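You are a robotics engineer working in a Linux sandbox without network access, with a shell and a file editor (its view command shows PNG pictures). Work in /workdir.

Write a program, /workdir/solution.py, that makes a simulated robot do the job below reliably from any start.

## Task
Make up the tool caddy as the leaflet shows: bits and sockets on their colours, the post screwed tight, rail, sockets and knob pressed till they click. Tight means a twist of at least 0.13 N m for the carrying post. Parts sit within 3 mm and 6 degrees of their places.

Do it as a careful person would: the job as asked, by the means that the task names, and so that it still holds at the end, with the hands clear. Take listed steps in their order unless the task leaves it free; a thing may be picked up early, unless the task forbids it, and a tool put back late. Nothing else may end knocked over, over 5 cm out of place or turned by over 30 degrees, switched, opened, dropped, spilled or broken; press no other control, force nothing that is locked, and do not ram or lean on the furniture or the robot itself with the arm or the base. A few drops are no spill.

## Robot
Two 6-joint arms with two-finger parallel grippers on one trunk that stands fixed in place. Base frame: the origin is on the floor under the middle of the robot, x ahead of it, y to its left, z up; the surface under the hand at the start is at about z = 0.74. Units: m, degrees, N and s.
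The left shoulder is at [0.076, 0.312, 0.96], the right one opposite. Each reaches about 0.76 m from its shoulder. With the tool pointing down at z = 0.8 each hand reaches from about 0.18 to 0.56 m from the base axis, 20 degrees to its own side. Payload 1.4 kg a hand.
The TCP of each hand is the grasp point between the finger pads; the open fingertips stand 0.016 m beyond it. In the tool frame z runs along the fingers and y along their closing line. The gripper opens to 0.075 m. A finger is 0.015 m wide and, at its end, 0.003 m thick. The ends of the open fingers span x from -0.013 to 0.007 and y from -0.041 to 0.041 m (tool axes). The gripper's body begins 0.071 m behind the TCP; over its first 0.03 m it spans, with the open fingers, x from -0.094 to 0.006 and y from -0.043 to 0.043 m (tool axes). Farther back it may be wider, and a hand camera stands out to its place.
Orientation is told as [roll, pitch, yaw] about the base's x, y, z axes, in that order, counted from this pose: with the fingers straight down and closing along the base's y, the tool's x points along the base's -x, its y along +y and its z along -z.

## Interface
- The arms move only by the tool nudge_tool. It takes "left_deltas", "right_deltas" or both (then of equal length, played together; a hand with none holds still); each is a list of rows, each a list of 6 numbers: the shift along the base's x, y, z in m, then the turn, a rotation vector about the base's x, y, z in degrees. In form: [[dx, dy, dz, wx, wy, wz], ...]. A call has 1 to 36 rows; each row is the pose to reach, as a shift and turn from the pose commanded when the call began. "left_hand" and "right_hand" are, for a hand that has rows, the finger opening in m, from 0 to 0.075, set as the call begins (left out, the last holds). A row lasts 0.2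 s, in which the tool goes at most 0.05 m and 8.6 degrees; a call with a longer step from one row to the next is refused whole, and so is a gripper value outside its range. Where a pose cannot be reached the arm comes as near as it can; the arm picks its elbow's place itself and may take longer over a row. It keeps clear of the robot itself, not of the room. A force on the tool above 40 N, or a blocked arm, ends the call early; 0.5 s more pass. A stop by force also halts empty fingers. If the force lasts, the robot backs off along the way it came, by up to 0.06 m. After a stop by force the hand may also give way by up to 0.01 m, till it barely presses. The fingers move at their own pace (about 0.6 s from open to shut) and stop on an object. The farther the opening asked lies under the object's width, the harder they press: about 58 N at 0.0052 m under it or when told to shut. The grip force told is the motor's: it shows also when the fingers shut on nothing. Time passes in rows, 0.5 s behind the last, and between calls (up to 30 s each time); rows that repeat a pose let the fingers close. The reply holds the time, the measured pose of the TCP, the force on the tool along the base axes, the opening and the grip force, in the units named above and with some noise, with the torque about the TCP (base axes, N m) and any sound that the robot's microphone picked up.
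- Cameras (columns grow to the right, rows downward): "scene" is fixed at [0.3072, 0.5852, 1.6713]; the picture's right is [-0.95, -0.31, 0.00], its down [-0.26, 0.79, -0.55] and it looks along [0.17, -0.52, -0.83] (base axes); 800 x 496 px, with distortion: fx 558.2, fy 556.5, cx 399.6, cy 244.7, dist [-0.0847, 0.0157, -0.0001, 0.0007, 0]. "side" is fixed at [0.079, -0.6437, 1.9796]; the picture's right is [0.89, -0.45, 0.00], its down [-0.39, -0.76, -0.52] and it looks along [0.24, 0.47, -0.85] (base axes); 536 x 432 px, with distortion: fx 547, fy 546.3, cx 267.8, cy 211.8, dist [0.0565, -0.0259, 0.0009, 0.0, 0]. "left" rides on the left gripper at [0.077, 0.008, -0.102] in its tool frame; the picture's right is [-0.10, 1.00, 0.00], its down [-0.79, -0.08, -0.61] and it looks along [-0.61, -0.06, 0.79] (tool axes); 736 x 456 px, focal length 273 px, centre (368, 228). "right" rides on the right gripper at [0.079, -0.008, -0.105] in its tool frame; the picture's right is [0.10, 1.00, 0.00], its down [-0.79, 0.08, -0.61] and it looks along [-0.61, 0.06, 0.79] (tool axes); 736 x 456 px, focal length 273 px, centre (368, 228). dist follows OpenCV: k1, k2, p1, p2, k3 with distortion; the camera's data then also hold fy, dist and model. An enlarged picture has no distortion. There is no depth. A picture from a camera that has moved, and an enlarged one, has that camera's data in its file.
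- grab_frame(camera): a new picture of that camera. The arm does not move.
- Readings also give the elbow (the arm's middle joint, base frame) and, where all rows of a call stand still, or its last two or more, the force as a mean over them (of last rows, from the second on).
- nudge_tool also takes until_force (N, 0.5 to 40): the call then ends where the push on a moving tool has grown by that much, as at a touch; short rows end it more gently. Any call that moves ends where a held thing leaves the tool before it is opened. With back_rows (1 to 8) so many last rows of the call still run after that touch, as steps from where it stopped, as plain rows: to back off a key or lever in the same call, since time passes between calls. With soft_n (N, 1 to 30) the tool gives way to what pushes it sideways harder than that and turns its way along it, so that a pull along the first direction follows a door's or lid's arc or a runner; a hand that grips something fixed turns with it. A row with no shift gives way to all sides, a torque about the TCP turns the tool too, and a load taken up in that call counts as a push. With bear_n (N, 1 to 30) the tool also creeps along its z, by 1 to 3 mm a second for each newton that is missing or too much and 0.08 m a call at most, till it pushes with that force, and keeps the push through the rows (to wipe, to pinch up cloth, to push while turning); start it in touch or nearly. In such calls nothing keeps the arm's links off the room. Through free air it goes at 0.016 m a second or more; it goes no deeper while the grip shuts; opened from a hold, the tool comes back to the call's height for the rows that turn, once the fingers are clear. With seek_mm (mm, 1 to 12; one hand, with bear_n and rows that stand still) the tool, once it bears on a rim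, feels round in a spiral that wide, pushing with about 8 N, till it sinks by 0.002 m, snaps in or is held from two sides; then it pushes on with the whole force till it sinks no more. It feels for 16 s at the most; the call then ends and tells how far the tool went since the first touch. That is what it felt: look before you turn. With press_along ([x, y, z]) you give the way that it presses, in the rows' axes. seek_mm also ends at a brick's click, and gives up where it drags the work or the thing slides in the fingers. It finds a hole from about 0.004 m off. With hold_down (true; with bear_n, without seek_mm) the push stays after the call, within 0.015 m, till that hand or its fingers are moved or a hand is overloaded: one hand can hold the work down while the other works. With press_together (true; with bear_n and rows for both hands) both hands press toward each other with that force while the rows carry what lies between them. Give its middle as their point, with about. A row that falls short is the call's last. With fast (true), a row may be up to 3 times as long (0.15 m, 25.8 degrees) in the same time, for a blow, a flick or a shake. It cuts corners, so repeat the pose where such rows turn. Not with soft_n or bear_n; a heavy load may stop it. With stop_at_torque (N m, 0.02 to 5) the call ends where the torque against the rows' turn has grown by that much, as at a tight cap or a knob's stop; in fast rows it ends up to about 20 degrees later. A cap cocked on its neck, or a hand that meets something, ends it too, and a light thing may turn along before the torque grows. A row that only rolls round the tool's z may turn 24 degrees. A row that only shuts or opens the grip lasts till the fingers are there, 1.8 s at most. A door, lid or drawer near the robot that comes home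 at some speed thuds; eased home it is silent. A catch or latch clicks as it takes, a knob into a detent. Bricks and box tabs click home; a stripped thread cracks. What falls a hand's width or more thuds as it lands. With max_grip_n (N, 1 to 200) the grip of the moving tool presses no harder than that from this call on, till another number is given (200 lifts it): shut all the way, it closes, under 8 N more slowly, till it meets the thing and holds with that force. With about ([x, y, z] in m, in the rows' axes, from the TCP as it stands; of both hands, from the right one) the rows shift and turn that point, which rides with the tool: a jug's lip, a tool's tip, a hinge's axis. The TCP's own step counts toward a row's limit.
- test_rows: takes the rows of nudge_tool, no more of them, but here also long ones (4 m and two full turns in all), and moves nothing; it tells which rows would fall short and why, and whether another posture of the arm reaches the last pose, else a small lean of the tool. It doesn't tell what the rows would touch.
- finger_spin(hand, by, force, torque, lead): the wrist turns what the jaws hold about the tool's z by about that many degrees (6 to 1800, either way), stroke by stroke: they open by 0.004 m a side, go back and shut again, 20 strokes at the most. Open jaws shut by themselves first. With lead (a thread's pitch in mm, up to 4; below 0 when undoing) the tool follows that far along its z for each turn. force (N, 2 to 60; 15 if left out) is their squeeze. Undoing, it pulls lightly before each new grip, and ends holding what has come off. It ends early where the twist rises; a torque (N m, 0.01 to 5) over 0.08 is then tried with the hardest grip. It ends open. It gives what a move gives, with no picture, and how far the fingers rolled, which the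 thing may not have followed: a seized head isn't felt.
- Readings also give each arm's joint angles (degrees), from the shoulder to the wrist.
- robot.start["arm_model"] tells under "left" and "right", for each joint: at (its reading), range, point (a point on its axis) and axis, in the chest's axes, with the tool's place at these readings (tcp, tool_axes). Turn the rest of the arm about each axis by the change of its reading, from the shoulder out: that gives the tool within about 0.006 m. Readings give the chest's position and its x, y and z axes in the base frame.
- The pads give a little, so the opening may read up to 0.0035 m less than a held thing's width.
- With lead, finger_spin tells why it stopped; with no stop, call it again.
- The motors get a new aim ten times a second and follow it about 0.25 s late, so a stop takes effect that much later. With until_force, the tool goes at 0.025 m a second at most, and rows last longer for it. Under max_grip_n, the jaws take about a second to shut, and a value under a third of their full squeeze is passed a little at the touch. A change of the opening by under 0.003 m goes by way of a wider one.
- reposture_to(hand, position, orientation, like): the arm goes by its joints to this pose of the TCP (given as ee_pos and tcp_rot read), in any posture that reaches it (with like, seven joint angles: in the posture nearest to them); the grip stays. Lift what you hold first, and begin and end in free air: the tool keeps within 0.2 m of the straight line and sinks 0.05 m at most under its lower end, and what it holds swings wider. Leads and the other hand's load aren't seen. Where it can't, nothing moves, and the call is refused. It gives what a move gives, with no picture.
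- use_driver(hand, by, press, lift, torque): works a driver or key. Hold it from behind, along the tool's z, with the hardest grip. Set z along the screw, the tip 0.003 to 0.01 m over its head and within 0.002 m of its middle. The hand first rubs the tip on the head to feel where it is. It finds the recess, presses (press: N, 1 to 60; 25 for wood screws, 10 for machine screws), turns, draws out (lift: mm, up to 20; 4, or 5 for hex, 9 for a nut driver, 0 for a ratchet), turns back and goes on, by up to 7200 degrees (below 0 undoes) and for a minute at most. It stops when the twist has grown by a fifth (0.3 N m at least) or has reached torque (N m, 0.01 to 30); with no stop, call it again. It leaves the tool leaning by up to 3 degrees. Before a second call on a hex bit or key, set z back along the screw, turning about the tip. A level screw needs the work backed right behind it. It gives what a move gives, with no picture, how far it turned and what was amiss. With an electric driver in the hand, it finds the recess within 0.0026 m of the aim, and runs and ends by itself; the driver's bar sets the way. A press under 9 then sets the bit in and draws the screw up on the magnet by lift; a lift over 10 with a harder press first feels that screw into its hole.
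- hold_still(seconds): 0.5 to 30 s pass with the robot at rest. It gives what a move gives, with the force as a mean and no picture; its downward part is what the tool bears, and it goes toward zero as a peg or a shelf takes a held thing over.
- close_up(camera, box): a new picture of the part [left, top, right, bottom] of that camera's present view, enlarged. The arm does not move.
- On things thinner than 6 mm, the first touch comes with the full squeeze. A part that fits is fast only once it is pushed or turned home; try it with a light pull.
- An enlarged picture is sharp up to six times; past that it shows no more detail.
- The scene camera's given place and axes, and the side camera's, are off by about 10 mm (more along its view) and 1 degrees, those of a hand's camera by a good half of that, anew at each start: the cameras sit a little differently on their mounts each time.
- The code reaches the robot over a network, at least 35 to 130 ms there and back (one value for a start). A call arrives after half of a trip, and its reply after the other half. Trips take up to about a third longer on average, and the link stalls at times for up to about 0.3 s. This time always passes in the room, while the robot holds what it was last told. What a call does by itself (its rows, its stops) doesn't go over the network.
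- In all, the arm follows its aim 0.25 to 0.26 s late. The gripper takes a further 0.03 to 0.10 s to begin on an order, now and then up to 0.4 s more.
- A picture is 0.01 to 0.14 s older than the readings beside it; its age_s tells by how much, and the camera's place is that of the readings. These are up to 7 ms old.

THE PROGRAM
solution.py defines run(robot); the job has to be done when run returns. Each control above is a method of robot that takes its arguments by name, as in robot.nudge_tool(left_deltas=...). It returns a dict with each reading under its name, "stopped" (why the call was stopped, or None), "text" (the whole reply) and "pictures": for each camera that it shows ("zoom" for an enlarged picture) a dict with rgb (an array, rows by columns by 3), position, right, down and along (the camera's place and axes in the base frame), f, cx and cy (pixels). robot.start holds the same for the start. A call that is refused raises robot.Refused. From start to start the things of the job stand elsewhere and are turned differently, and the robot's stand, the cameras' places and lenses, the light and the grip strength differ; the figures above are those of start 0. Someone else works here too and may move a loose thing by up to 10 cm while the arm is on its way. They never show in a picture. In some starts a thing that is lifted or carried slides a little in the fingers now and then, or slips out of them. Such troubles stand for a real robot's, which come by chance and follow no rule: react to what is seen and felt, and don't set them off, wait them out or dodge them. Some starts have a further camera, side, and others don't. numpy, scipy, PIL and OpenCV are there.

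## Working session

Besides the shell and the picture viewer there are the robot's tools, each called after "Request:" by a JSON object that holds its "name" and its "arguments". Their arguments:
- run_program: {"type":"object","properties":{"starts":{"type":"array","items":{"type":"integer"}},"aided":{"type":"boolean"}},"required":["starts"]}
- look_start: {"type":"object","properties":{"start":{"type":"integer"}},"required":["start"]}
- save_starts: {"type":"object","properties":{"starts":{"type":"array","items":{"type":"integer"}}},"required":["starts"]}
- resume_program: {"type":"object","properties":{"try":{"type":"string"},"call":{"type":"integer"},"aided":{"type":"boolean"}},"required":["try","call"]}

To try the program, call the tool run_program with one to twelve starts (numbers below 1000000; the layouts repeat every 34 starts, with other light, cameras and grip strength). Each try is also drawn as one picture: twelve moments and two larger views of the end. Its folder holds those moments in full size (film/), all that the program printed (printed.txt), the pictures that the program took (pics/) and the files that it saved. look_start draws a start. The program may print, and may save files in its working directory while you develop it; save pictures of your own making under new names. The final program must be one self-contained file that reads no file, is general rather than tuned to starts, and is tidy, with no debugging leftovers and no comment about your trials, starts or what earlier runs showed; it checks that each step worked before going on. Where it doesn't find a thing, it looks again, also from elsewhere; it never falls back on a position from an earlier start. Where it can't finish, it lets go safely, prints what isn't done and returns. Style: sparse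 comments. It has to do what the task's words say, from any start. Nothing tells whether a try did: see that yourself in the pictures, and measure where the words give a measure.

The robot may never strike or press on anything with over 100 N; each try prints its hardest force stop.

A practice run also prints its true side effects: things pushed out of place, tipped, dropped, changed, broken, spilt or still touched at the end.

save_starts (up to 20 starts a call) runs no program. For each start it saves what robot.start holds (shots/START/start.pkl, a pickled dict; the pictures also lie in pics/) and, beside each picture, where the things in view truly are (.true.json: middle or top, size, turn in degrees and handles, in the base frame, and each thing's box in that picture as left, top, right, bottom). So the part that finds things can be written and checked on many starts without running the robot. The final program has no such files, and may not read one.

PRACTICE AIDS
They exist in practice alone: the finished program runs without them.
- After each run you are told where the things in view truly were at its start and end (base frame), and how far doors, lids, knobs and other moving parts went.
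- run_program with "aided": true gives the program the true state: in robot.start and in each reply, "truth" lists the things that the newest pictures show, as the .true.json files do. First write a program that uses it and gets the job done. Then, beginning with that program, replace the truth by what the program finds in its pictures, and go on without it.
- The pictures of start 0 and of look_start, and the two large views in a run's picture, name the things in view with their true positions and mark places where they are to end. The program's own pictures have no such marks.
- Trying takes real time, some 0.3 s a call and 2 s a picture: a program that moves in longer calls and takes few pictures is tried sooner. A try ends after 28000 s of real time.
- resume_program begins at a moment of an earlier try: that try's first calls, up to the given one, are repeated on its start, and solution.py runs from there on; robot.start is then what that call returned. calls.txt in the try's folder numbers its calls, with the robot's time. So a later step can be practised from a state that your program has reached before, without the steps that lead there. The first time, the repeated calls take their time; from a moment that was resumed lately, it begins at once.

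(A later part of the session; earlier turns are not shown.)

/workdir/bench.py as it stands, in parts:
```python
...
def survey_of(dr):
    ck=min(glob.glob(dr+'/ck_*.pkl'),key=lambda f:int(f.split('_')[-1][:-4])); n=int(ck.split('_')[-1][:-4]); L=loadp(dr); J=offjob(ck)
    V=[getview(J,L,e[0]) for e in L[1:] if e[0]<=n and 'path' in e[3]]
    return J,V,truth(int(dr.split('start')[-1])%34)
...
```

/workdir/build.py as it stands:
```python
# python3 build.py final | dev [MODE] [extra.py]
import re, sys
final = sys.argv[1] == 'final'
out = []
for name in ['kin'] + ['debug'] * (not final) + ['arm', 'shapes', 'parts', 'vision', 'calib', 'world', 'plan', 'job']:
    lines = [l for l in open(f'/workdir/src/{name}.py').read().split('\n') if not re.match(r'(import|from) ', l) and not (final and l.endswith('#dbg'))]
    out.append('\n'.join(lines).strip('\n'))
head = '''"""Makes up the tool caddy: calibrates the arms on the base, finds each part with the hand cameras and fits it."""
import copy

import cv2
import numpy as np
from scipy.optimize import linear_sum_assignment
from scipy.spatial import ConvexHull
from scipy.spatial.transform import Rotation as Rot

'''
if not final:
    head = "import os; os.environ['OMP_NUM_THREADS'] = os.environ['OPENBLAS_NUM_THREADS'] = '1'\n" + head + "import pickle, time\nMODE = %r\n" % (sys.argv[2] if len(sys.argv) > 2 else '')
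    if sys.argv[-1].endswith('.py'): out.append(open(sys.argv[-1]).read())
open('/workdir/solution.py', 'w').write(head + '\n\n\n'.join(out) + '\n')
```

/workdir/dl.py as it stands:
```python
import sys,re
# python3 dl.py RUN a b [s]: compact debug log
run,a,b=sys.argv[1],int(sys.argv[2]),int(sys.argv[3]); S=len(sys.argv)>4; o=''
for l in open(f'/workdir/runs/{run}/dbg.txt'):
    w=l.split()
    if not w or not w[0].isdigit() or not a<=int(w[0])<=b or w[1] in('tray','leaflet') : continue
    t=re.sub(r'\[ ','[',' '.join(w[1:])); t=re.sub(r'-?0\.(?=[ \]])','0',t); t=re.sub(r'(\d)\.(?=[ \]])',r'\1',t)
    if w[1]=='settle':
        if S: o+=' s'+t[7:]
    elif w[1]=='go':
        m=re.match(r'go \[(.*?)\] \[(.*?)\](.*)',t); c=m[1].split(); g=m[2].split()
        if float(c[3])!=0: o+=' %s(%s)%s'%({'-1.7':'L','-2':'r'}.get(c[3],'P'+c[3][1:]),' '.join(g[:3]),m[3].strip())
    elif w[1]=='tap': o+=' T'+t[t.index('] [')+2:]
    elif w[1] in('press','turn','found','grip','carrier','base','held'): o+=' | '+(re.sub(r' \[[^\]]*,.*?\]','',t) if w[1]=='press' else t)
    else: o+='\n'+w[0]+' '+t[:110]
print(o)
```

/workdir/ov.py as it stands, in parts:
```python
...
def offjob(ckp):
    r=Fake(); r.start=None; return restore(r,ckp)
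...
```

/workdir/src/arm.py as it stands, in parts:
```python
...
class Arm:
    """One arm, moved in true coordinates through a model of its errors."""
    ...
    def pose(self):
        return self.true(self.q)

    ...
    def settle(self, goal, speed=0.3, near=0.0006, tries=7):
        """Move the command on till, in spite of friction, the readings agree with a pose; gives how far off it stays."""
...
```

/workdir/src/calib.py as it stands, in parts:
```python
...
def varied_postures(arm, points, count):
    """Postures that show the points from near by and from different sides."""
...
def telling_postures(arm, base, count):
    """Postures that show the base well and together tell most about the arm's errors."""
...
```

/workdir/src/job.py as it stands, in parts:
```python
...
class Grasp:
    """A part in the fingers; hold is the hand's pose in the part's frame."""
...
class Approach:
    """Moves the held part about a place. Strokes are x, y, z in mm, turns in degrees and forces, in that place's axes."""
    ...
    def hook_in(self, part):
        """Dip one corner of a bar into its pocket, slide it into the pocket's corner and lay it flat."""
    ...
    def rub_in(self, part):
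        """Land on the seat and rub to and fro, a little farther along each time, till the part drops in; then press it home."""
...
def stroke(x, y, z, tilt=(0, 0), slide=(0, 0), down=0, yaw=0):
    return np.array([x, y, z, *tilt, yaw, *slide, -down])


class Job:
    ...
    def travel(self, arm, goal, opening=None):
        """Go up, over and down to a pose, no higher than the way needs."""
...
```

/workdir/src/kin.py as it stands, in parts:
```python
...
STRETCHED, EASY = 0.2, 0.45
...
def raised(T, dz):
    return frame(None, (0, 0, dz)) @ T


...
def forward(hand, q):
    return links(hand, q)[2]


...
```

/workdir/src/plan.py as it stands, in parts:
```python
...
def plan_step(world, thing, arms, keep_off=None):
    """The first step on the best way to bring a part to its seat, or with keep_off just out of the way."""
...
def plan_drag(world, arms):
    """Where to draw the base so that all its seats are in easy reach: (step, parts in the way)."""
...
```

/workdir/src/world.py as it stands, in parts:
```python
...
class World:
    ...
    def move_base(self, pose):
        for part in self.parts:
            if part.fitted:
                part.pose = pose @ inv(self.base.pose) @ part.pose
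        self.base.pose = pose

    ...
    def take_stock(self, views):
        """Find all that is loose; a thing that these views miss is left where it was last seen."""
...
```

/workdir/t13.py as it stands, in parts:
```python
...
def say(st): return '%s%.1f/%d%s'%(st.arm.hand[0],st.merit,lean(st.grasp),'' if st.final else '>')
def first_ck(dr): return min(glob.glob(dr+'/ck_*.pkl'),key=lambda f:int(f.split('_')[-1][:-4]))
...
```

```bash
cd /workdir && grep -n "def offjob" -A14 ov.py; cat > t30.py <<'EOF'
# smoke test of travel / hook_in / rub_in with an ideal arm; which rail holds get chosen
from t13 import *
import job as jm
def fake(self,path,opening=None,may_stop=False,**o):
    P=forward(self.hand,np.vstack([self.order,path])); assert np.linalg.norm(np.diff(P[:,:3,3],axis=0),axis=1).max()<(0.15 if o.get('fast') else 0.05)
    self.q=self.order=path[-1]; self.reply={'text':'','stopped':None}
Arm.play=fake
for dr in sys.argv[1:]:
    J=offjob(first_ck(dr)); W,arms=J.world,J.arms; o=dr[-3:]
    for a in arms: a.stretch=STRETCHED; a.grasp=None; a.shunned=[]; a.order=a.q
    st,bl=plan_drag(W,arms)
    if st: W.move_base(st.target)
    for t in (W.level,W.driver,W.post,W.knob,W.rail):
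        if t in (W.level,W.rail):
          for k in range(4):
            st=plan_step(W,t,arms)
            if st is None: o+=' NONE'; break
            o+=' %s %s x=%.0f z=%.0f w=%.0f'%(t.name,say(st),st.hold[0,3]*1e3,st.hold[2,3]*1e3,st.width*1e3)
            a=st.arm; J.travel(a,raised(st.grasp,.05),st.opening); a.settle(st.grasp); a.grasp=Grasp(t,a,st)
            J.travel(a,raised(st.target@a.grasp.hold,.025))
            if st.final:
                A=Approach(a,st.target@a.grasp.hold,stroke(0,0,t.depth+9))
                try: o+=' %s'%(A.hook_in(t) if t is W.level else A.rub_in(t))
                except Trouble as e: o+=' T:%s'%e
            a.grasp=None; t.held=False; t.pose=st.target
            if st.final: break
        t.pose=W.base.pose@t.seat; t.fitted=True
    print(o,flush=True)
EOF
(python3 t30.py runs/032_start11[0-9] runs/032_start12* > o1.txt 2>&1 &) ; python3 t30.py runs/033* 2>&1 | tail -20; sleep 5; cat o1.txt
```

```text
3:def offjob(ckp):
4-    r=Fake(); r.start=None; return restore(r,ckp)
5-def getview(J,L,n):
6-    for m,name,kw,rep in L[1:]:
7-        if m==n: break
8-        if 'left_opening' in rep:
9-            for a in J.arms: a.note(rep)
10-    a=J.arms[kw['camera']=='right']; p=pic(rep['path']); p.update(list(rep['pictures'].values())[0]); v=View(p,a); v.rgb=p['rgb']; return v
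11-def draw(v,items,box=None,k=3):
12-    im=cv2.resize(v.rgb[:,:,::-1],None,fx=k,fy=k,interpolation=cv2.INTER_CUBIC)
13-    for i,(s,p) in enumerate(items):
14-        for u,w in outline(v,s,p,items[:i]+items[i+1:],300)[1]: cv2.circle(im,(int((u*k-.5)*8),int((w*k-.5)*8)),8,[(0,255,0),(0,255,255),(255,255,255),(255,0,255)][i%4],-1,cv2.LINE_AA,3)
15-    return im if box is None else im[box[1]*k:box[3]*k,box[0]*k:box[2]*k]
16-def wire(v,im,shape,pose,k,col=(0,255,255),pick=None):
17-    front=shape.planes[:,:3]@put(inv(pose),v.eye)+shape.planes[:,3]>0
122 level r-8.5/23> x=0 z=25 w=16 level l-1.1/15 x=0 z=25 w=16 True rail r-9.9/7> x=0 z=18 w=24 rail r-4.1/15 x=18 z=28 w=9 T:it does not click
123 level l-0.9/7 x=0 z=25 w=16 True rail l-5.4/0 x=18 z=28 w=9 T:it does not click
124 level l-0.8/1 x=0 z=25 w=16 True rail r-9.4/0> x=0 z=18 w=24 rail l-4.1/15 x=-18 z=28 w=9 T:it does not click
125 level l-1.9/15 x=0 z=25 w=16 True rail r-9.9/7> x=0 z=18 w=24 rail r-4.1/15 x=18 z=28 w=9 T:it does not click
126 level l-1.5/22 x=0 z=25 w=16 True rail r-9.6/0> x=0 z=21 w=24 rail r-4.1/15 x=18 z=28 w=9 T:it does not click
127 level l-3.8/36 x=-31 z=31 w=16 True rail r-9.7/7> x=0 z=21 w=24 rail r-4.1/15 x=18 z=28 w=9 T:it does not click
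128 level l-5.2/46 x=-31 z=31 w=16 True rail r-9.4/7> x=0 z=18 w=24 rail r-4.1/15 x=18 z=28 w=9 T:it does not click
129 level r-9.2/45> x=-24 z=20 w=16 level r-0.7/7 x=-12 z=25 w=16 True rail r-5.4/0 x=-18 z=28 w=9 T:it does not click
130 level l-4.7/46 x=-12 z=31 w=16 True rail r-10.5/29> x=0 z=21 w=24 rail r-4.4/15 x=18 z=28 w=9 T:it does not click
131 level l-1.1/14 x=0 z=25 w=16 True rail r-9.9/7> x=0 z=18 w=24 rail r-4.1/15 x=18 z=28 w=9 T:it does not click
132 level l-1.8/22 x=0 z=25 w=16 True rail r-5.4/0 x=-18 z=28 w=9 T:it does not click
133 level l-1.4/0 x=0 z=31 w=16 True rail r-9.9/0> x=-15 z=18 w=24 rail r-4.1/15 x=18 z=28 w=9 T:it does not click
110 level l-12.6/38> x=0 z=20 w=16 level r-0.5/0 x=0 z=20 w=16 True rail r-10.0/7> x=0 z=21 w=24 rail r-4.1/15 x=18 z=28 w=9 T:it does not click
111 level l-3.2/0 x=-24 z=31 w=16 True rail r-5.8/0 x=18 z=28 w=9 T:it does not click
112 level l-5.2/13> x=0 z=25 w=16 level l-0.8/0 x=0 z=25 w=16 True rail r-9.9/7> x=0 z=18 w=24 rail l-4.1/15 x=-18 z=28 w=9 T:it does not click
113 level l-5.5/40 x=-31 z=31 w=16 True rail r-9.9/7> x=15 z=18 w=24 rail r-4.1/15 x=18 z=28 w=9 T:it does not click
114 level l-8.6/38> x=-12 z=20 w=16 level l-0.8/0 x=0 z=25 w=16 True rail r-9.5/7> x=0 z=18 w=24 rail l-4.1/15 x=-18 z=28 w=9 T:it does not click
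115 level l-11.8/37> x=-12 z=31 w=16 level l-1.4/15 x=-12 z=25 w=16 True rail r-5.4/0 x=-18 z=28 w=9 T:it does not click
116 level l-2.4/28 x=-24 z=25 w=16 True rail r-9.3/7> x=0 z=21 w=24 rail r-4.1/15 x=18 z=28 w=9 T:it does not click
117 level l-8.9/12> x=0 z=20 w=16 level l-0.9/0 x=0 z=20 w=16 True rail r-6.0/0 x=18 z=28 w=9 T:it does not click
118 level l-10.8/47> x=-12 z=20 w=16 level r-1.3/7 x=-31 z=25 w=16 True rail r-9.5/7> x=0 z=18 w=24 rail r-4.1/15 x=18 z=28 w=9 T:it does not click
119 level l-5.5/13> x=0 z=25 w=16 level l-0.4/0 x=0 z=20 w=16 True rail r-4.9/23 x=18 z=28 w=9 T:it does not click
120 level l-17.3/56> x=-23 z=24 w=16 level l-0.8/0 x=0 z=25 w=16 True rail r-9.4/15> x=0 z=18 w=24 rail r-4.2/15 x=18 z=28 w=9 T:it does not click
```

```bash
cd /workdir && for d in runs/028* runs/029* runs/03[0-3]*; do awk -v d=${d: -12} '/take rail/{on=1} /== rail/{on=0} on&&/take rail|grip |TROUBLE|CLICK/{ if($2=="take") o=o" ["$4" "$6" t"$8; else if($2=="grip") o=o" w"$5"]"; else if($2=="TROUBLE") o=o" !"$4$5$6$7; else if(!c){o=o" click";c=1}} on&&/ held [0-9]/{o=o" h"$3} on&&/ go /{g++} END{if(o)print d,o,"go="g}' $d/dbg.txt; done
```

```text
028_start102  [right staging t8 w24.0] h0.95 [left final t8 w24.0] h0.75 click go=3
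028_start103  [right staging t1 w24.0] h0.97 [right final t0 w24.0] h0.90 click go=5
028_start105  [right staging t47 w8.8] h0.84 [left final t24 w8.8] h0.74 click go=3
028_start108  [right staging t8 w24.0] h0.96 [right final t0 w24.0] h0.88 click go=4
029_start102  [right staging t8 w24.0] h0.93 [left final t0 w24.0] h0.82 click go=4
029_start105  [right staging t47 w8.8] h0.84 [left final t49 w24.0] h0.77 click go=3
032_start110  [right staging t8 w24.0] h0.94 [right final t8 w24.0] h0.83 click go=20
032_start111  [right staging t1 w24.0] h0.93 [right final t8 w24.0] h0.88 click go=3
032_start112  [right staging t8 w24.0] h0.90 [left final t0 w24.0] h0.81 click go=4
032_start113  [right staging t16 w24.0] h0.95 [right final t8 w24.0] h0.83 click go=5
032_start114  [right staging t8 w24.0] h0.88 [left final t0 w24.0] h0.90 !ithasslidin h0.96 [left final t1 w24.0] h0.91 !ithasslidin h0.96 [left final t1 w24.0] h0.91 !ithasslidin h0.97 [left final t16 w8.8] h0.76 click go=7
032_start115  [right staging t15 w24.0] h0.95 [right final t8 w24.0] h0.76 click go=3
032_start117  [right staging t8 w24.0] h0.94 [right final t8 w24.0] h0.86 !ithasslidin h0.93 [right final t8 w24.0] h0.85 !ithasslidin h0.95 [right final t8 w24.0] h0.78 !ithasslidin h0.95 [right final t8 w24.0] h0.96 !ithasslidin h0.97 [right final t16 w8.8] h0.78 click go=7
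032_start119  [right final t24 w8.8] h0.76 click go=2
032_start120  [right staging t8 w24.0] h0.97 [right final t0 w24.0] h0.82 click go=4
032_start121  [right staging t8 w24.0] h0.95 [right final t8 w24.0] h0.90 click go=3
033_start122  [right staging t8 w24.0] h0.91 [right final t8 w24.0] !thearmdoesnot h0.75 !ithasslidin h0.89 go=2
033_start123  [left final t8 w24.0] h0.80 click go=3
033_start125  [right staging t8 w24.0] h0.93 [right final t8 w24.0] h0.85 click go=3
033_start126  [right staging t0 w24.0] h0.94 [right final t8 w24.0] h0.88 click go=3
033_start127  [right staging t8 w24.0] h0.95 [right final t8 w24.0] h0.87 click go=5
033_start128  [right staging t8 w24.0] h0.95 [right final t8 w24.0] h0.84 !ithasslidin h0.96 go=2
033_start129  [right staging t8 w24.0] h0.95 [right final t16 w8.8] h0.68 go=8
033_start131  [right staging t23 w24.0] h0.96 [left final t8 w24.0] h0.91 !ithasslidin h0.95 go=3
033_start132  [right final t8 w24.0] h0.86 click go=2
033_start133  [right staging t16 w24.0] h0.95 [left final t8 w24.0] h0.90 !ithasslidin h0.98 go=2
```

```bash
cd /workdir && python3 build.py dev && python3 -c "import solution" && cat > t31.py <<'EOF'
from bench import *
J,V,T=survey_of('runs/033_start129'); W=J.world
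W.take_stock(V)
for p in (W.level,W.rail,W.holder): p.fitted=np.bool_(True); p.handled=True; p.pose=W.base.pose@p.seat
W.take_stock(V); print([t.name for t in W.things if t.pose is None])
for a in J.arms: a.stretch=STRETCHED
print(len(varied_postures(J.arms[0],W.base.middle+.09*np.array([(1,0,0),(-1,0,0),(0,1,0),(0,-1,0)]),4)),len(telling_postures(J.arms[1],W.base.pose,8)))
EOF
python3 t31.py
```

```text
[]
4 8
```

Request:
{"name": "run_program", "arguments": {"starts": [124,122,128,129,130,131,133,134,135,137,138,140], "aided": true}}

```text
start 124: the program ran to its end; ended at 1997 s after 1350 calls; force stops 0; side effects: none; picture: runs/036_start124/film.png
truly, at the start (base frame, m): caddy base middle [0.506, 0.035, 0.757], turned -91.0 degrees; bit holder middle [0.58, 0.335, 0.754], turned -89.0 degrees; red ringed bit middle [0.466, 0.29, 0.769], turned -89.0 degrees; orange ringed bit middle [0.51, 0.327, 0.769], turned -89.0 degrees; yellow ringed bit middle [0.464, 0.398, 0.769], turned -89.0 degrees; green ringed bit middle [0.509, 0.363, 0.769], turned -89.0 degrees; blue ringed bit middle [0.511, 0.291, 0.769], turned -89.0 degrees; purple ringed bit middle [0.465, 0.362, 0.769], turned -89.0 degrees; white ringed bit middle [0.509, 0.399, 0.769], turned -89.0 degrees; black ringed bit middle [0.465, 0.326, 0.769], turned -89.0 degrees; pocket level middle [0.349, 0.302, 0.751], turned 126.0 degrees; bit driver middle [0.588, -0.423, 0.753], turned -101.0 degrees; socket rail middle [0.521, -0.16, 0.753], turned 0.0 degrees; red ringed socket middle [0.635, -0.194, 0.758], turned 92.0 degrees; orange ringed socket middle [0.419, -0.312, 0.758], turned 110.0 degrees; yellow ringed socket middle [0.516, -0.293, 0.758], turned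 -116.0 degrees
truly, at the end (base frame, m): caddy base middle [0.426, 0.071, 0.757], turned -91.0 degrees; bit holder middle [0.364, 0.072, 0.766], turned -91.0 degrees; red ringed bit middle [0.365, 0.149, 0.785], turned -81.0 degrees; orange ringed bit middle [0.365, 0.127, 0.785], turned 89.0 degrees; yellow ringed bit middle [0.364, 0.105, 0.785], turned 118.0 degrees; green ringed bit middle [0.364, 0.083, 0.785], turned -93.0 degrees; blue ringed bit middle [0.364, 0.061, 0.785], turned 101.0 degrees; purple ringed bit middle [0.363, 0.039, 0.785], turned 109.0 degrees; white ringed bit middle [0.363, 0.017, 0.785], turned -112.0 degrees; black ringed bit middle [0.362, -0.005, 0.785], turned 180.0 degrees; pocket level middle [0.455, 0.143, 0.767], turned 89.0 degrees; bit driver middle [0.495, 0.071, 0.769], turned 179.0 degrees; socket rail middle [0.412, 0.071, 0.766], turned -91.0 degrees; red ringed socket middle [0.414, 0.161, 0.78], turned 110.0 degrees; orange ringed socket middle [0.414, 0.125, 0.78], turned -84.0 degrees; yellow ringed socket middle [0.413, 0.089, 0.78], turned 131.0 degrees
driver: it is not where it was
knob: it is not where it was
rail: it slipped out of the fingers
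rail: stopped in row 1 (right hand): the held thing left the tool; the commanded pose is now the measured one
blue socket: it is not where it was
purple socket: it slipped out of the fingers
The caddy is made up.

start 122: the program ran to its end; ended at 1354 s after 874 calls; force stops 0; side effects: none; picture: runs/036_start122/film.png
truly, at the start (base frame, m): caddy base middle [0.518, -0.072, 0.757], turned -90.0 degrees; bit holder middle [0.557, 0.231, 0.754], turned -99.0 degrees; red ringed bit middle [0.437, 0.206, 0.769], turned -99.0 degrees; orange ringed bit middle [0.487, 0.235, 0.769], turned -99.0 degrees; yellow ringed bit middle [0.454, 0.313, 0.769], turned -99.0 degrees; green ringed bit middle [0.493, 0.27, 0.769], turned -99.0 degrees; blue ringed bit middle [0.482, 0.199, 0.769], turned -99.0 degrees; purple ringed bit middle [0.448, 0.277, 0.769], turned -99.0 degrees; white ringed bit middle [0.498, 0.306, 0.769], turned -99.0 degrees; black ringed bit middle [0.443, 0.242, 0.769], turned -99.0 degrees; pocket level middle [0.669, -0.119, 0.751], turned -50.0 degrees; bit driver middle [0.288, -0.296, 0.753], turned 15.0 degrees; socket rail middle [0.518, -0.269, 0.753], turned 0.0 degrees; red ringed socket middle [0.434, -0.444, 0.758], turned -144.0 degrees; orange ringed socket middle [0.325, -0.496, 0.754], turned -47.0 degrees; yellow ringed socket middle [0.543, -0.432, 0.758], turned -88.0 degrees
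truly, at the end (base frame, m): caddy base middle [0.441, -0.093, 0.757], turned -90.0 degrees; bit holder middle [0.378, -0.092, 0.766], turned -90.0 degrees; red ringed bit middle [0.379, -0.015, 0.785], turned -70.0 degrees; orange ringed bit middle [0.378, -0.037, 0.785], turned 178.0 degrees; yellow ringed bit middle [0.378, -0.059, 0.785], turned -171.0 degrees; green ringed bit middle [0.378, -0.081, 0.785], turned -171.0 degrees; blue ringed bit middle [0.379, -0.103, 0.785], turned -171.0 degrees; purple ringed bit middle [0.378, -0.125, 0.785], turned 169.0 degrees; white ringed bit middle [0.378, -0.147, 0.785], turned 167.0 degrees; black ringed bit middle [0.378, -0.169, 0.785], turned -60.0 degrees; pocket level middle [0.469, -0.021, 0.767], turned -90.0 degrees; bit driver middle [0.51, -0.093, 0.769], turned 180.0 degrees; socket rail middle [0.427, -0.093, 0.766], turned -90.0 degrees; red ringed socket middle [0.427, -0.003, 0.78], turned 35.0 degrees; orange ringed socket middle [0.427, -0.039, 0.78], turned 103.0 degrees; yellow ringed socket middle [0.427, -0.075, 0.78], turned 152.0 degrees
base: it is not where it was
The caddy is made up.

start 128: the program ran to its end; ended at 1420 s after 925 calls; force stops 0; side effects: none; picture: runs/036_start128/film.png
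truly, at the start (base frame, m): caddy base middle [0.568, -0.072, 0.757], turned -90.0 degrees; bit holder middle [0.289, 0.116, 0.75], turned 128.0 degrees; red ringed bit middle [0.504, 0.181, 0.769], turned -91.0 degrees; orange ringed bit middle [0.549, 0.217, 0.769], turned -91.0 degrees; yellow ringed bit middle [0.505, 0.289, 0.769], turned -91.0 degrees; green ringed bit middle [0.55, 0.253, 0.769], turned -91.0 degrees; blue ringed bit middle [0.549, 0.181, 0.769], turned -91.0 degrees; purple ringed bit middle [0.505, 0.253, 0.769], turned -91.0 degrees; white ringed bit middle [0.55, 0.289, 0.769], turned -91.0 degrees; black ringed bit middle [0.505, 0.217, 0.769], turned -91.0 degrees; pocket level middle [0.408, -0.053, 0.751], turned -83.0 degrees; bit driver middle [0.568, -0.421, 0.757], turned -90.0 degrees; socket rail middle [0.568, -0.269, 0.753], turned 0.0 degrees; red ringed socket middle [0.358, -0.389, 0.754], turned 126.0 degrees; orange ringed socket middle [0.744, -0.32, 0.754], turned -153.0 degrees; yellow ringed socket middle [0.54, -0.495, 0.754], turned -65.0 degrees
truly, at the end (base frame, m): caddy base middle [0.451, -0.102, 0.757], turned -90.0 degrees; bit holder middle [0.289, 0.116, 0.75], turned 128.0 degrees; red ringed bit middle [0.504, 0.181, 0.769], turned -91.0 degrees; orange ringed bit middle [0.549, 0.217, 0.769], turned -91.0 degrees; yellow ringed bit middle [0.505, 0.289, 0.769], turned -91.0 degrees; green ringed bit middle [0.55, 0.253, 0.769], turned -91.0 degrees; blue ringed bit middle [0.549, 0.181, 0.769], turned -91.0 degrees; purple ringed bit middle [0.505, 0.253, 0.769], turned -91.0 degrees; white ringed bit middle [0.55, 0.289, 0.769], turned -91.0 degrees; black ringed bit middle [0.505, 0.217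, 0.769], turned -91.0 degrees; pocket level middle [0.479, -0.03, 0.767], turned -91.0 degrees; bit driver middle [0.52, -0.102, 0.769], turned 180.0 degrees; socket rail middle [0.437, -0.101, 0.766], turned -90.0 degrees; red ringed socket middle [0.438, -0.011, 0.78], turned -84.0 degrees; orange ringed socket middle [0.437, -0.047, 0.78], turned -134.0 degrees; yellow ringed socket middle [0.437, -0.083, 0.78], turned -174.0 degrees
base: it is not where it was
blue socket: it does not go in
purple socket: it slipped out of the fingers
purple socket: stopped in row 1 (right hand): the held thing left the tool; the commanded pose is now the measured one
Stopping: the purple socket cannot be put in place
Not done: purple socket, holder, red bit, orange bit, yellow bit, green bit, blue bit, purple bit, white bit, black bit

start 129: the program ran to its end; ended at 1206 s after 787 calls; force stops 0; side effects: none; picture: runs/036_start129/film.png
truly, at the start (base frame, m): caddy base middle [0.436, -0.091, 0.757], turned 179.0 degrees; bit holder middle [0.598, 0.153, 0.754], turned -90.0 degrees; red ringed bit middle [0.483, 0.11, 0.769], turned -90.0 degrees; orange ringed bit middle [0.528, 0.146, 0.769], turned -90.0 degrees; yellow ringed bit middle [0.483, 0.218, 0.769], turned -90.0 degrees; green ringed bit middle [0.528, 0.182, 0.769], turned -90.0 degrees; blue ringed bit middle [0.528, 0.11, 0.769], turned -90.0 degrees; purple ringed bit middle [0.483, 0.182, 0.769], turned -90.0 degrees; white ringed bit middle [0.528, 0.218, 0.769], turned -90.0 degrees; black ringed bit middle [0.483, 0.146, 0.769], turned -90.0 degrees; pocket level middle [0.68, -0.074, 0.751], turned -106.0 degrees; bit driver middle [0.539, -0.468, 0.757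], turned 97.0 degrees; socket rail middle [0.55, -0.335, 0.753], turned -6.0 degrees; red ringed socket middle [0.351, -0.221, 0.754], turned -54.0 degrees; orange ringed socket middle [0.658, -0.24, 0.754], turned 13.0 degrees; yellow ringed socket middle [0.706, -0.215, 0.754], turned -61.0 degrees
truly, at the end (base frame, m): caddy base middle [0.436, -0.092, 0.757], turned 179.0 degrees; bit holder middle [0.437, -0.029, 0.766], turned 179.0 degrees; red ringed bit middle [0.514, -0.031, 0.785], turned -131.0 degrees; orange ringed bit middle [0.492, -0.03, 0.785], turned -61.0 degrees; yellow ringed bit middle [0.469, -0.03, 0.785], turned -90.0 degrees; green ringed bit middle [0.447, -0.029, 0.785], turned -61.0 degrees; blue ringed bit middle [0.426, -0.029, 0.785], turned -71.0 degrees; purple ringed bit middle [0.404, -0.029, 0.785], turned 58.0 degrees; white ringed bit middle [0.382, -0.028, 0.785], turned -134.0 degrees; black ringed bit middle [0.36, -0.028, 0.785], turned 44.0 degrees; pocket level middle [0.507, -0.121, 0.767], turned 179.0 degrees; bit driver middle [0.434, -0.161, 0.769], turned 89.0 degrees; socket rail middle [0.436, -0.078, 0.766], turned 179.0 degrees; red ringed socket middle [0.526, -0.079, 0.78], turned -136.0 degrees; orange ringed socket middle [0.49, -0.079, 0.78], turned -20.0 degrees; yellow ringed socket middle [0.454, -0.078, 0.78], turned 47.0 degrees
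driver: the fingers did not get round it
The caddy is made up.

start 130: the program ran to its end; ended at 358 s after 204 calls; force stops 0; side effects: none; picture: runs/036_start130/film.png
truly, at the start (base frame, m): caddy base middle [0.502, -0.117, 0.757], turned -91.0 degrees; bit holder middle [0.312, 0.059, 0.75], turned 114.0 degrees; red ringed bit middle [0.453, 0.144, 0.769], turned -86.0 degrees; orange ringed bit middle [0.495, 0.183, 0.769], turned -86.0 degrees; yellow ringed bit middle [0.446, 0.252, 0.769], turned -86.0 degrees; green ringed bit middle [0.493, 0.219, 0.769], turned -86.0 degrees; blue ringed bit middle [0.498, 0.147, 0.769], turned -86.0 degrees; purple ringed bit middle [0.448, 0.216, 0.769], turned -86.0 degrees; white ringed bit middle [0.49, 0.255, 0.769], turned -86.0 degrees; black ringed bit middle [0.45, 0.18, 0.769], turned -86.0 degrees; pocket level middle [0.702, 0.24, 0.751], turned -146.0 degrees; bit driver middle [0.428, -0.451, 0.758], turned -178.0 degrees; socket rail middle [0.518, -0.319, 0.753], turned 0.0 degrees; red ringed socket middle [0.615, -0.402, 0.758], turned -65.0 degrees; orange ringed socket middle [0.567, -0.572, 0.754], turned 79.0 degrees; yellow ringed socket middle [0.548, -0.36, 0.758], turned -54.0 degrees
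truly, at the end (base frame, m): caddy base middle [0.448, -0.11, 0.757], turned -90.0 degrees; bit holder middle [0.423, 0.351, 0.75], turned 178.0 degrees; red ringed bit middle [0.452, 0.144, 0.769], turned -86.0 degrees; orange ringed bit middle [0.494, 0.183, 0.769], turned -86.0 degrees; yellow ringed bit middle [0.444, 0.252, 0.769], turned -86.0 degrees; green ringed bit middle [0.492, 0.219, 0.769], turned -86.0 degrees; blue ringed bit middle [0.496, 0.147, 0.769], turned -86.0 degrees; purple ringed bit middle [0.447, 0.216, 0.769], turned -86.0 degrees; white ringed bit middle [0.489, 0.255, 0.769], turned -86.0 degrees; black ringed bit middle [0.449, 0.18, 0.769], turned -86.0 degrees; pocket level middle [0.476, -0.037, 0.767], turned 90.0 degrees; bit driver middle [0.517, -0.111, 0.769], turned -180.0 degrees; socket rail middle [0.518, -0.319, 0.753], turned 0.0 degrees; red ringed socket middle [0.615, -0.402, 0.758], turned -65.0 degrees; orange ringed socket middle [0.567, -0.572, 0.754], turned 79.0 degrees; yellow ringed socket middle [0.548, -0.36, 0.758], turned -54.0 degrees
Stopping: the post cannot be put in place
Not done: post, knob, rail, red socket, orange socket, yellow socket, green socket, blue socket, purple socket, holder, red bit, orange bit, yellow bit, green bit, blue bit, purple bit, white bit, black bit

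start 131: the program ran to its end; ended at 1413 s after 948 calls; force stops 0; side effects: none; picture: runs/036_start131/film.png
truly, at the start (base frame, m): caddy base middle [0.518, 0.028, 0.757], turned -90.0 degrees; bit holder middle [0.629, 0.275, 0.754], turned 84.0 degrees; red ringed bit middle [0.453, 0.251, 0.769], turned -90.0 degrees; orange ringed bit middle [0.498, 0.287, 0.769], turned -90.0 degrees; yellow ringed bit middle [0.453, 0.359, 0.769], turned -90.0 degrees; green ringed bit middle [0.498, 0.323, 0.769], turned -90.0 degrees; blue ringed bit middle [0.498, 0.251, 0.769], turned -90.0 degrees; purple ringed bit middle [0.453, 0.323, 0.769], turned -90.0 degrees; white ringed bit middle [0.498, 0.359, 0.769], turned -90.0 degrees; black ringed bit middle [0.453, 0.287, 0.769], turned -90.0 degrees; pocket level middle [0.541, 0.455, 0.751], turned 161.0 degrees; bit driver middle [0.557, -0.325, 0.758], turned -84.0 degrees; socket rail middle [0.524, -0.202, 0.753], turned -5.0 degrees; red ringed socket middle [0.458, -0.256, 0.758], turned -127.0 degrees; orange ringed socket middle [0.338, 0.095, 0.754], turned -124.0 degrees; yellow ringed socket middle [0.382, -0.026, 0.754], turned 154.0 degrees
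truly, at the end (base frame, m): caddy base middle [0.397, 0.036, 0.757], turned -90.0 degrees; bit holder middle [0.335, 0.036, 0.766], turned -90.0 degrees; red ringed bit middle [0.334, 0.113, 0.785], turned -22.0 degrees; orange ringed bit middle [0.334, 0.091, 0.785], turned -89.0 degrees; yellow ringed bit middle [0.334, 0.069, 0.785], turned 115.0 degrees; green ringed bit middle [0.335, 0.047, 0.785], turned -89.0 degrees; blue ringed bit middle [0.335, 0.025, 0.785], turned 92.0 degrees; purple ringed bit middle [0.335, 0.003, 0.785], turned 176.0 degrees; white ringed bit middle [0.335, -0.019, 0.785], turned 100.0 degrees; black ringed bit middle [0.335, -0.041, 0.785], turned -148.0 degrees; pocket level middle [0.425, 0.108, 0.767], turned 90.0 degrees; bit driver middle [0.466, 0.037, 0.769], turned -180.0 degrees; socket rail middle [0.383, 0.036, 0.766], turned -90.0 degrees; red ringed socket middle [0.383, 0.126, 0.78], turned -78.0 degrees; orange ringed socket middle [0.383, 0.09, 0.78], turned -54.0 degrees; yellow ringed socket middle [0.383, 0.054, 0.78], turned -96.0 degrees
yellow socket: it does not go in
red bit: it is not where it was
The caddy is made up.

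start 133: the program ran to its end; ended at 1392 s after 942 calls; force stops 0; side effects: none; picture: runs/036_start133/film.png
truly, at the start (base frame, m): caddy base middle [0.522, 0.035, 0.757], turned -87.0 degrees; bit holder middle [0.689, 0.381, 0.75], turned 96.0 degrees; red ringed bit middle [0.464, 0.274, 0.769], turned -85.0 degrees; orange ringed bit middle [0.506, 0.314, 0.769], turned -85.0 degrees; yellow ringed bit middle [0.455, 0.382, 0.769], turned -85.0 degrees; green ringed bit middle [0.503, 0.35, 0.769], turned -85.0 degrees; blue ringed bit middle [0.509, 0.278, 0.769], turned -85.0 degrees; purple ringed bit middle [0.458, 0.346, 0.769], turned -85.0 degrees; white ringed bit middle [0.5, 0.386, 0.769], turned -85.0 degrees; black ringed bit middle [0.461, 0.31, 0.769], turned -85.0 degrees; pocket level middle [0.473, 0.221, 0.755], turned -168.0 degrees; bit driver middle [0.518, -0.321, 0.757], turned -90.0 degrees; socket rail middle [0.518, -0.169, 0.753], turned 0.0 degrees; red ringed socket middle [0.538, -0.279, 0.758], turned 89.0 degrees; orange ringed socket middle [0.381, 0.058, 0.754], turned -100.0 degrees; yellow ringed socket middle [0.341, -0.395, 0.754], turned -42.0 degrees
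truly, at the end (base frame, m): caddy base middle [0.411, 0.055, 0.757], turned -87.0 degrees; bit holder middle [0.734, 0.365, 0.75], turned 89.0 degrees; red ringed bit middle [0.461, 0.274, 0.769], turned -84.0 degrees; orange ringed bit middle [0.502, 0.315, 0.769], turned -84.0 degrees; yellow ringed bit middle [0.45, 0.382, 0.769], turned -84.0 degrees; green ringed bit middle [0.498, 0.351, 0.769], turned -83.0 degrees; blue ringed bit middle [0.506, 0.279, 0.769], turned -84.0 degrees; purple ringed bit middle [0.453, 0.346, 0.769], turned -84.0 degrees; white ringed bit middle [0.495, 0.387, 0.769], turned -84.0 degrees; black ringed bit middle [0.457, 0.31, 0.769], turned -84.0 degrees; pocket level middle [0.435, 0.128, 0.767], turned 93.0 degrees; bit driver middle [0.48, 0.057, 0.769], turned -177.0 degrees; socket rail middle [0.397, 0.054, 0.766], turned -87.0 degrees; red ringed socket middle [0.392, 0.144, 0.78], turned 141.0 degrees; orange ringed socket middle [0.394, 0.108, 0.78], turned -59.0 degrees; yellow ringed socket middle [0.396, 0.072, 0.78], turned 111.0 degrees
holder: the fingers did not get round it
Stopping: the holder cannot be put in place
Not done: holder, red bit, orange bit, yellow bit, green bit, blue bit, purple bit, white bit, black bit

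start 134: the program ran to its end; ended at 1524 s after 978 calls; force stops 0; side effects: none; picture: runs/036_start134/film.png
truly, at the start (base frame, m): caddy base middle [0.497, 0.025, 0.757], turned -91.0 degrees; bit holder middle [0.436, 0.496, 0.75], turned 0.0 degrees; red ringed bit middle [0.433, 0.26, 0.769], turned -90.0 degrees; orange ringed bit middle [0.478, 0.296, 0.769], turned -90.0 degrees; yellow ringed bit middle [0.433, 0.368, 0.769], turned -90.0 degrees; green ringed bit middle [0.478, 0.332, 0.769], turned -90.0 degrees; blue ringed bit middle [0.478, 0.26, 0.769], turned -90.0 degrees; purple ringed bit middle [0.433, 0.332, 0.769], turned -90.0 degrees; white ringed bit middle [0.478, 0.368, 0.769], turned -90.0 degrees; black ringed bit middle [0.433, 0.296, 0.769], turned -90.0 degrees; pocket level middle [0.351, 0.243, 0.751], turned 31.0 degrees; bit driver middle [0.518, -0.321, 0.757], turned -90.0 degrees; socket rail middle [0.518, -0.169, 0.753], turned 0.0 degrees; red ringed socket middle [0.663, 0.039, 0.754], turned -135.0 degrees; orange ringed socket middle [0.379, -0.207, 0.754], turned -97.0 degrees; yellow ringed socket middle [0.327, -0.185, 0.754], turned 51.0 degrees
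truly, at the end (base frame, m): caddy base middle [0.396, 0.041, 0.757], turned -90.0 degrees; bit holder middle [0.334, 0.042, 0.766], turned -91.0 degrees; red ringed bit middle [0.335, 0.119, 0.785], turned -81.0 degrees; orange ringed bit middle [0.335, 0.097, 0.785], turned -80.0 degrees; yellow ringed bit middle [0.334, 0.075, 0.785], turned 179.0 degrees; green ringed bit middle [0.334, 0.053, 0.785], turned -110.0 degrees; blue ringed bit middle [0.334, 0.031, 0.785], turned 99.0 degrees; purple ringed bit middle [0.333, 0.009, 0.785], turned -150.0 degrees; white ringed bit middle [0.334, -0.013, 0.785], turned 122.0 degrees; black ringed bit middle [0.333, -0.035, 0.785], turned 149.0 degrees; pocket level middle [0.425, 0.113, 0.767], turned -91.0 degrees; bit driver middle [0.466, 0.042, 0.769], turned 179.0 degrees; socket rail middle [0.382, 0.041, 0.766], turned -90.0 degrees; red ringed socket middle [0.383, 0.131, 0.781], turned -149.0 degrees; orange ringed socket middle [0.382, 0.095, 0.78], turned 61.0 degrees; yellow ringed socket middle [0.382, 0.059, 0.78], turned 139.0 degrees
red socket: the fingers did not get round it
blue socket: it is not where it was
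The caddy is made up.

start 135: the program ran to its end; ended at 1393 s after 881 calls; force stops 0; side effects: none; picture: runs/036_start135/film.png
truly, at the start (base frame, m): caddy base middle [0.49, 0.026, 0.757], turned -88.0 degrees; bit holder middle [0.556, 0.351, 0.754], turned -91.0 degrees; red ringed bit middle [0.44, 0.31, 0.769], turned -91.0 degrees; orange ringed bit middle [0.485, 0.345, 0.769], turned -91.0 degrees; yellow ringed bit middle [0.442, 0.418, 0.769], turned -91.0 degrees; green ringed bit middle [0.486, 0.381, 0.769], turned -91.0 degrees; blue ringed bit middle [0.485, 0.309, 0.769], turned -91.0 degrees; purple ringed bit middle [0.441, 0.382, 0.769], turned -91.0 degrees; white ringed bit middle [0.487, 0.417, 0.769], turned -91.0 degrees; black ringed bit middle [0.441, 0.346, 0.769], turned -91.0 degrees; pocket level middle [0.297, 0.178, 0.751], turned -150.0 degrees; bit driver middle [0.518, -0.321, 0.757], turned -90.0 degrees; socket rail middle [0.518, -0.169, 0.753], turned 0.0 degrees; red ringed socket middle [0.652, -0.053, 0.754], turned -52.0 degrees; orange ringed socket middle [0.352, -0.178, 0.754], turned -17.0 degrees; yellow ringed socket middle [0.298, -0.109, 0.754], turned -51.0 degrees
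truly, at the end (base frame, m): caddy base middle [0.42, 0.072, 0.757], turned -88.0 degrees; bit holder middle [0.358, 0.07, 0.766], turned -88.0 degrees; red ringed bit middle [0.355, 0.147, 0.785], turned -79.0 degrees; orange ringed bit middle [0.356, 0.125, 0.785], turned 92.0 degrees; yellow ringed bit middle [0.357, 0.103, 0.785], turned 133.0 degrees; green ringed bit middle [0.357, 0.081, 0.785], turned 91.0 degrees; blue ringed bit middle [0.358, 0.059, 0.785], turned 92.0 degrees; purple ringed bit middle [0.359, 0.037, 0.785], turned 102.0 degrees; white ringed bit middle [0.36, 0.015, 0.785], turned 102.0 degrees; black ringed bit middle [0.36, -0.007, 0.785], turned 162.0 degrees; pocket level middle [0.445, 0.145, 0.767], turned 92.0 degrees; bit driver middle [0.488, 0.074, 0.769], turned -179.0 degrees; socket rail middle [0.406, 0.071, 0.766], turned -89.0 degrees; red ringed socket middle [0.404, 0.161, 0.78], turned -4.0 degrees; orange ringed socket middle [0.404, 0.125, 0.78], turned -25.0 degrees; yellow ringed socket middle [0.405, 0.089, 0.78], turned 119.0 degrees
level: it is not where it was
The caddy is made up.

start 137: the program ran to its end; ended at 1470 s after 930 calls; force stops 0; side effects: none; picture: runs/036_start137/film.png
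truly, at the start (base frame, m): caddy base middle [0.474, -0.08, 0.757], turned 92.0 degrees; bit holder middle [0.706, 0.271, 0.75], turned -84.0 degrees; red ringed bit middle [0.433, 0.16, 0.769], turned -90.0 degrees; orange ringed bit middle [0.478, 0.196, 0.769], turned -90.0 degrees; yellow ringed bit middle [0.433, 0.268, 0.769], turned -90.0 degrees; green ringed bit middle [0.478, 0.232, 0.769], turned -90.0 degrees; blue ringed bit middle [0.478, 0.16, 0.769], turned -90.0 degrees; purple ringed bit middle [0.433, 0.232, 0.769], turned -90.0 degrees; white ringed bit middle [0.478, 0.268, 0.769], turned -90.0 degrees; black ringed bit middle [0.433, 0.196, 0.769], turned -90.0 degrees; pocket level middle [0.668, -0.013, 0.751], turned 162.0 degrees; bit driver middle [0.393, -0.396, 0.757], turned 85.0 degrees; socket rail middle [0.518, -0.269, 0.753], turned 0.0 degrees; red ringed socket middle [0.613, -0.114, 0.754], turned -127.0 degrees; orange ringed socket middle [0.603, -0.076, 0.754], turned 82.0 degrees; yellow ringed socket middle [0.672, -0.18, 0.754], turned -86.0 degrees
truly, at the end (base frame, m): caddy base middle [0.431, -0.062, 0.757], turned 93.0 degrees; bit holder middle [0.492, -0.058, 0.766], turned 93.0 degrees; red ringed bit middle [0.496, -0.135, 0.785], turned -126.0 degrees; orange ringed bit middle [0.495, -0.113, 0.785], turned -163.0 degrees; yellow ringed bit middle [0.494, -0.091, 0.785], turned -177.0 degrees; green ringed bit middle [0.493, -0.069, 0.785], turned -162.0 degrees; blue ringed bit middle [0.492, -0.047, 0.785], turned -163.0 degrees; purple ringed bit middle [0.49, -0.025, 0.785], turned -175.0 degrees; white ringed bit middle [0.489, -0.003, 0.785], turned -51.0 degrees; black ringed bit middle [0.488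, 0.019, 0.785], turned 28.0 degrees; pocket level middle [0.407, -0.135, 0.767], turned 93.0 degrees; bit driver middle [0.361, -0.065, 0.769], turned 3.0 degrees; socket rail middle [0.445, -0.061, 0.766], turned 93.0 degrees; red ringed socket middle [0.45, -0.151, 0.78], turned -94.0 degrees; orange ringed socket middle [0.448, -0.115, 0.78], turned 125.0 degrees; yellow ringed socket middle [0.446, -0.079, 0.78], turned -63.0 degrees
base: the base has shifted
post: it has slid in the fingers
post: it does not go in
knob: it does not go in
blue socket: it does not go in
white bit: it has shifted
black bit: it is not where it was
The caddy is made up.

start 138: the program ran to its end; ended at 1264 s after 827 calls; force stops 0; side effects: none; picture: runs/036_start138/film.png
truly, at the start (base frame, m): caddy base middle [0.514, -0.115, 0.757], turned -91.0 degrees; bit holder middle [0.526, 0.169, 0.754], turned -101.0 degrees; red ringed bit middle [0.433, 0.11, 0.769], turned -90.0 degrees; orange ringed bit middle [0.478, 0.146, 0.769], turned -90.0 degrees; yellow ringed bit middle [0.433, 0.218, 0.769], turned -90.0 degrees; green ringed bit middle [0.478, 0.182, 0.769], turned -90.0 degrees; blue ringed bit middle [0.478, 0.11, 0.769], turned -90.0 degrees; purple ringed bit middle [0.433, 0.182, 0.769], turned -90.0 degrees; white ringed bit middle [0.478, 0.218, 0.769], turned -90.0 degrees; black ringed bit middle [0.433, 0.146, 0.769], turned -90.0 degrees; pocket level middle [0.682, 0.077, 0.751], turned 112.0 degrees; bit driver middle [0.398, -0.478, 0.757], turned 104.0 degrees; socket rail middle [0.335, -0.281, 0.749], turned 69.0 degrees; red ringed socket middle [0.685, -0.087, 0.754], turned -127.0 degrees; orange ringed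 socket middle [0.367, -0.087, 0.754], turned 79.0 degrees; yellow ringed socket middle [0.73, -0.363, 0.754], turned 114.0 degrees
truly, at the end (base frame, m): caddy base middle [0.432, -0.102, 0.757], turned -90.0 degrees; bit holder middle [0.369, -0.102, 0.766], turned -90.0 degrees; red ringed bit middle [0.369, -0.026, 0.785], turned 1.0 degrees; orange ringed bit middle [0.369, -0.047, 0.785], turned -169.0 degrees; yellow ringed bit middle [0.369, -0.069, 0.785], turned -141.0 degrees; green ringed bit middle [0.369, -0.091, 0.785], turned -159.0 degrees; blue ringed bit middle [0.369, -0.113, 0.785], turned -129.0 degrees; purple ringed bit middle [0.369, -0.135, 0.785], turned 180.0 degrees; white ringed bit middle [0.37, -0.158, 0.785], turned -159.0 degrees; black ringed bit middle [0.37, -0.179, 0.785], turned -128.0 degrees; pocket level middle [0.459, -0.03, 0.767], turned 90.0 degrees; bit driver middle [0.501, -0.103, 0.769], turned -179.0 degrees; socket rail middle [0.418, -0.102, 0.766], turned -90.0 degrees; red ringed socket middle [0.418, -0.012, 0.78], turned -107.0 degrees; orange ringed socket middle [0.418, -0.049, 0.78], turned 139.0 degrees; yellow ringed socket middle [0.418, -0.084, 0.78], turned -156.0 degrees
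orange socket: it does not go in
black bit: it does not go in
The caddy is made up.

start 140: the program ran to its end; ended at 1553 s after 987 calls; force stops 0; side effects: none; picture: runs/036_start140/film.png
truly, at the start (base frame, m): caddy base middle [0.55, -0.097, 0.757], turned 3.0 degrees; bit holder middle [0.557, 0.219, 0.754], turned -82.0 degrees; red ringed bit middle [0.449, 0.161, 0.769], turned -82.0 degrees; orange ringed bit middle [0.488, 0.203, 0.769], turned -82.0 degrees; yellow ringed bit middle [0.434, 0.268, 0.769], turned -82.0 degrees; green ringed bit middle [0.483, 0.238, 0.769], turned -82.0 degrees; blue ringed bit middle [0.493, 0.167, 0.769], turned -82.0 degrees; purple ringed bit middle [0.439, 0.232, 0.769], turned -82.0 degrees; white ringed bit middle [0.478, 0.274, 0.769], turned -82.0 degrees; black ringed bit middle [0.444, 0.197, 0.769], turned -82.0 degrees; pocket level middle [0.568, 0.043, 0.751], turned -12.0 degrees; bit driver middle [0.518, -0.421, 0.757], turned -90.0 degrees; socket rail middle [0.518, -0.269, 0.753], turned 0.0 degrees; red ringed socket middle [0.455, -0.478, 0.754], turned 71.0 degrees; orange ringed socket middle [0.387, -0.01, 0.754], turned 150.0 degrees; yellow ringed socket middle [0.71, -0.387, 0.754], turned 2.0 degrees
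truly, at the end (base frame, m): caddy base middle [0.42, -0.022, 0.757], turned 4.0 degrees; bit holder middle [0.424, -0.084, 0.766], turned 4.0 degrees; red ringed bit middle [0.347, -0.088, 0.785], turned -127.0 degrees; orange ringed bit middle [0.369, -0.087, 0.785], turned -107.0 degrees; yellow ringed bit middle [0.39, -0.086, 0.785], turned -84.0 degrees; green ringed bit middle [0.412, -0.084, 0.785], turned -87.0 degrees; blue ringed bit middle [0.434, -0.083, 0.785], turned -95.0 degrees; purple ringed bit middle [0.457, -0.081, 0.785], turned -76.0 degrees; white ringed bit middle [0.478, -0.08, 0.785], turned -171.0 degrees; black ringed bit middle [0.5, -0.079, 0.785], turned -175.0 degrees; pocket level middle [0.347, 0.001, 0.767], turned -177.0 degrees; bit driver middle [0.417, 0.047, 0.769], turned -86.0 degrees; socket rail middle [0.421, -0.036, 0.766], turned 4.0 degrees; red ringed socket middle [0.331, -0.042, 0.78], turned -111.0 degrees; orange ringed socket middle [0.367, -0.039, 0.78], turned 86.0 degrees; yellow ringed socket middle [0.403, -0.037, 0.781], turned 80.0 degrees
purple socket: it does not go in
black bit: it has shifted
The caddy is made up.
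```

```bash
cd /workdir; cat d2.sh; echo; tail -n 40 runs/036_start130/dbg.txt | cut -c1-170 | grep -v "settle\| go "; echo ------; grep -n "found\|drag" runs/036_start130/dbg.txt | head -30 | cut -c1-150
```

```text
# d2.sh RUN a b : filtered log
python3 dl.py $1 ${2:-60} ${3:-9999} | grep -v '^[0-9]* \(bits\|sightings\|==\|block\|strays\)' | sed 's/| found [^|]*//g; s/| base \(0.9\|1.0\)[^]]*\]//g' | cut -c1-${W:-480}

 153    grip 34.2 of 34.7 [-0.3 -0.8 -0.7  0.2 -0.1  0.1]
 157    held 0.82 162 [-1.   0.2  1.6  0.   1.1  0. ]
 157    tip 0.1
 157    base 0.94 257 [-1.3  2.5  1.1 -0.2  0.1  0. ]
 168    base 0.93 265 [-1.4 -0.4  0.9 -0.2  0.1  0.2]
 168    seated driver 0.51 [-0.3 -0.3  1.2  0.2  1.3 -0.3]
 168 == driver t=276 cpu=84 MB=257
 168 == base t=276 cpu=84 MB=257
 168 take post right -1.9 final tilt 23 [ 0.599 -0.354  0.743]
 172    sight 0.44 [ 1.3 -0.1  2.3 -0.1  0.  -0. ]
 180    grip 20.8 of 22.6 [ 0.5  0.1  0.4 -0.1 -0.1  0. ]
 184    held 0.83 172 [-3.3 -0.1 -1.5 -0.3  0.2  0. ]
 184    tip 0.3
 184    base 0.94 318 [ 1.5 -0.7  0.2 -0.2  0.2 -0. ]
 202    base 0.93 319 [-0.3  0.2  0.5 -0.2  0.2 -0. ]
 202    seated post 0.61 [-0.1  0.6  5.4 -0.1  0.1  0. ]
 202 STOP the post cannot be put in place 
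------
10:  62 found holder 0.73 [-0.007  0.005  1.     0.303  0.066  0.741]
11:  62 found rail 0.57 [ 0.004 -0.004  1.     0.519 -0.308  0.745]
12:  62 found driver 0.51 [ 0.022 -0.031  0.999  0.435 -0.44   0.745]
13:  62 found level 0.70 [0.013 0.012 1.    0.687 0.258 0.735]
14:  62 found knob 0.64 [ 0.    -0.002  1.     0.55  -0.44   0.748]
15:  62 found red socket 0.56 [-0.001  0.001  1.     0.619 -0.387  0.745]
16:  62 found orange socket 0.48 [ 0.    -0.001  1.     0.576 -0.557  0.743]
17:  62 found yellow socket 0.81 [-0.    -0.001  1.     0.551 -0.347  0.745]
18:  62 found green socket 0.71 [-0.    -0.     1.     0.317 -0.194  0.741]
19:  62 found blue socket 0.07 [-0.    -0.     1.     0.298 -0.41   0.739]
20:  62 found purple socket 0.64 [ 0.001  0.001  1.     0.643 -0.172  0.739]
21:  62 found post 0.58 [-0.    -0.001  1.     0.595 -0.353  0.746]
29:  87 found holder 0.78 [0.02  0.003 1.    0.302 0.066 0.742]
30:  87 found rail 0.74 [ 0.004  0.011  1.     0.522 -0.308  0.742]
31:  87 found driver 0.54 [ 0.01   0.009  1.     0.436 -0.443  0.742]
32:  87 found level 0.59 [-0.001  0.004  1.     0.683  0.259  0.738]
33:  87 found knob 0.61 [ 0.    -0.     1.     0.553 -0.441  0.745]
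34:  87 found red socket 0.65 [-0.001 -0.     1.     0.619 -0.387  0.745]
35:  87 found orange socket 0.65 [ 0.     0.001  1.     0.577 -0.558  0.742]
36:  87 found yellow socket 0.66 [-0.    -0.     1.     0.553 -0.349  0.743]
37:  87 found green socket 0.69 [-0.     0.     1.     0.317 -0.194  0.741]
38:  87 found blue socket 0.63 [ 0.     0.     1.     0.311 -0.418  0.742]
39:  87 found purple socket 0.60 [-0.    -0.001  1.     0.644 -0.17   0.739]
40:  87 found post 0.58 [-0.    -0.001  1.     0.599 -0.354  0.743]
41:  87 drag [-0.06  0.  ] ['holder']
52: 106 drag [-0.06  0.  ] []
```

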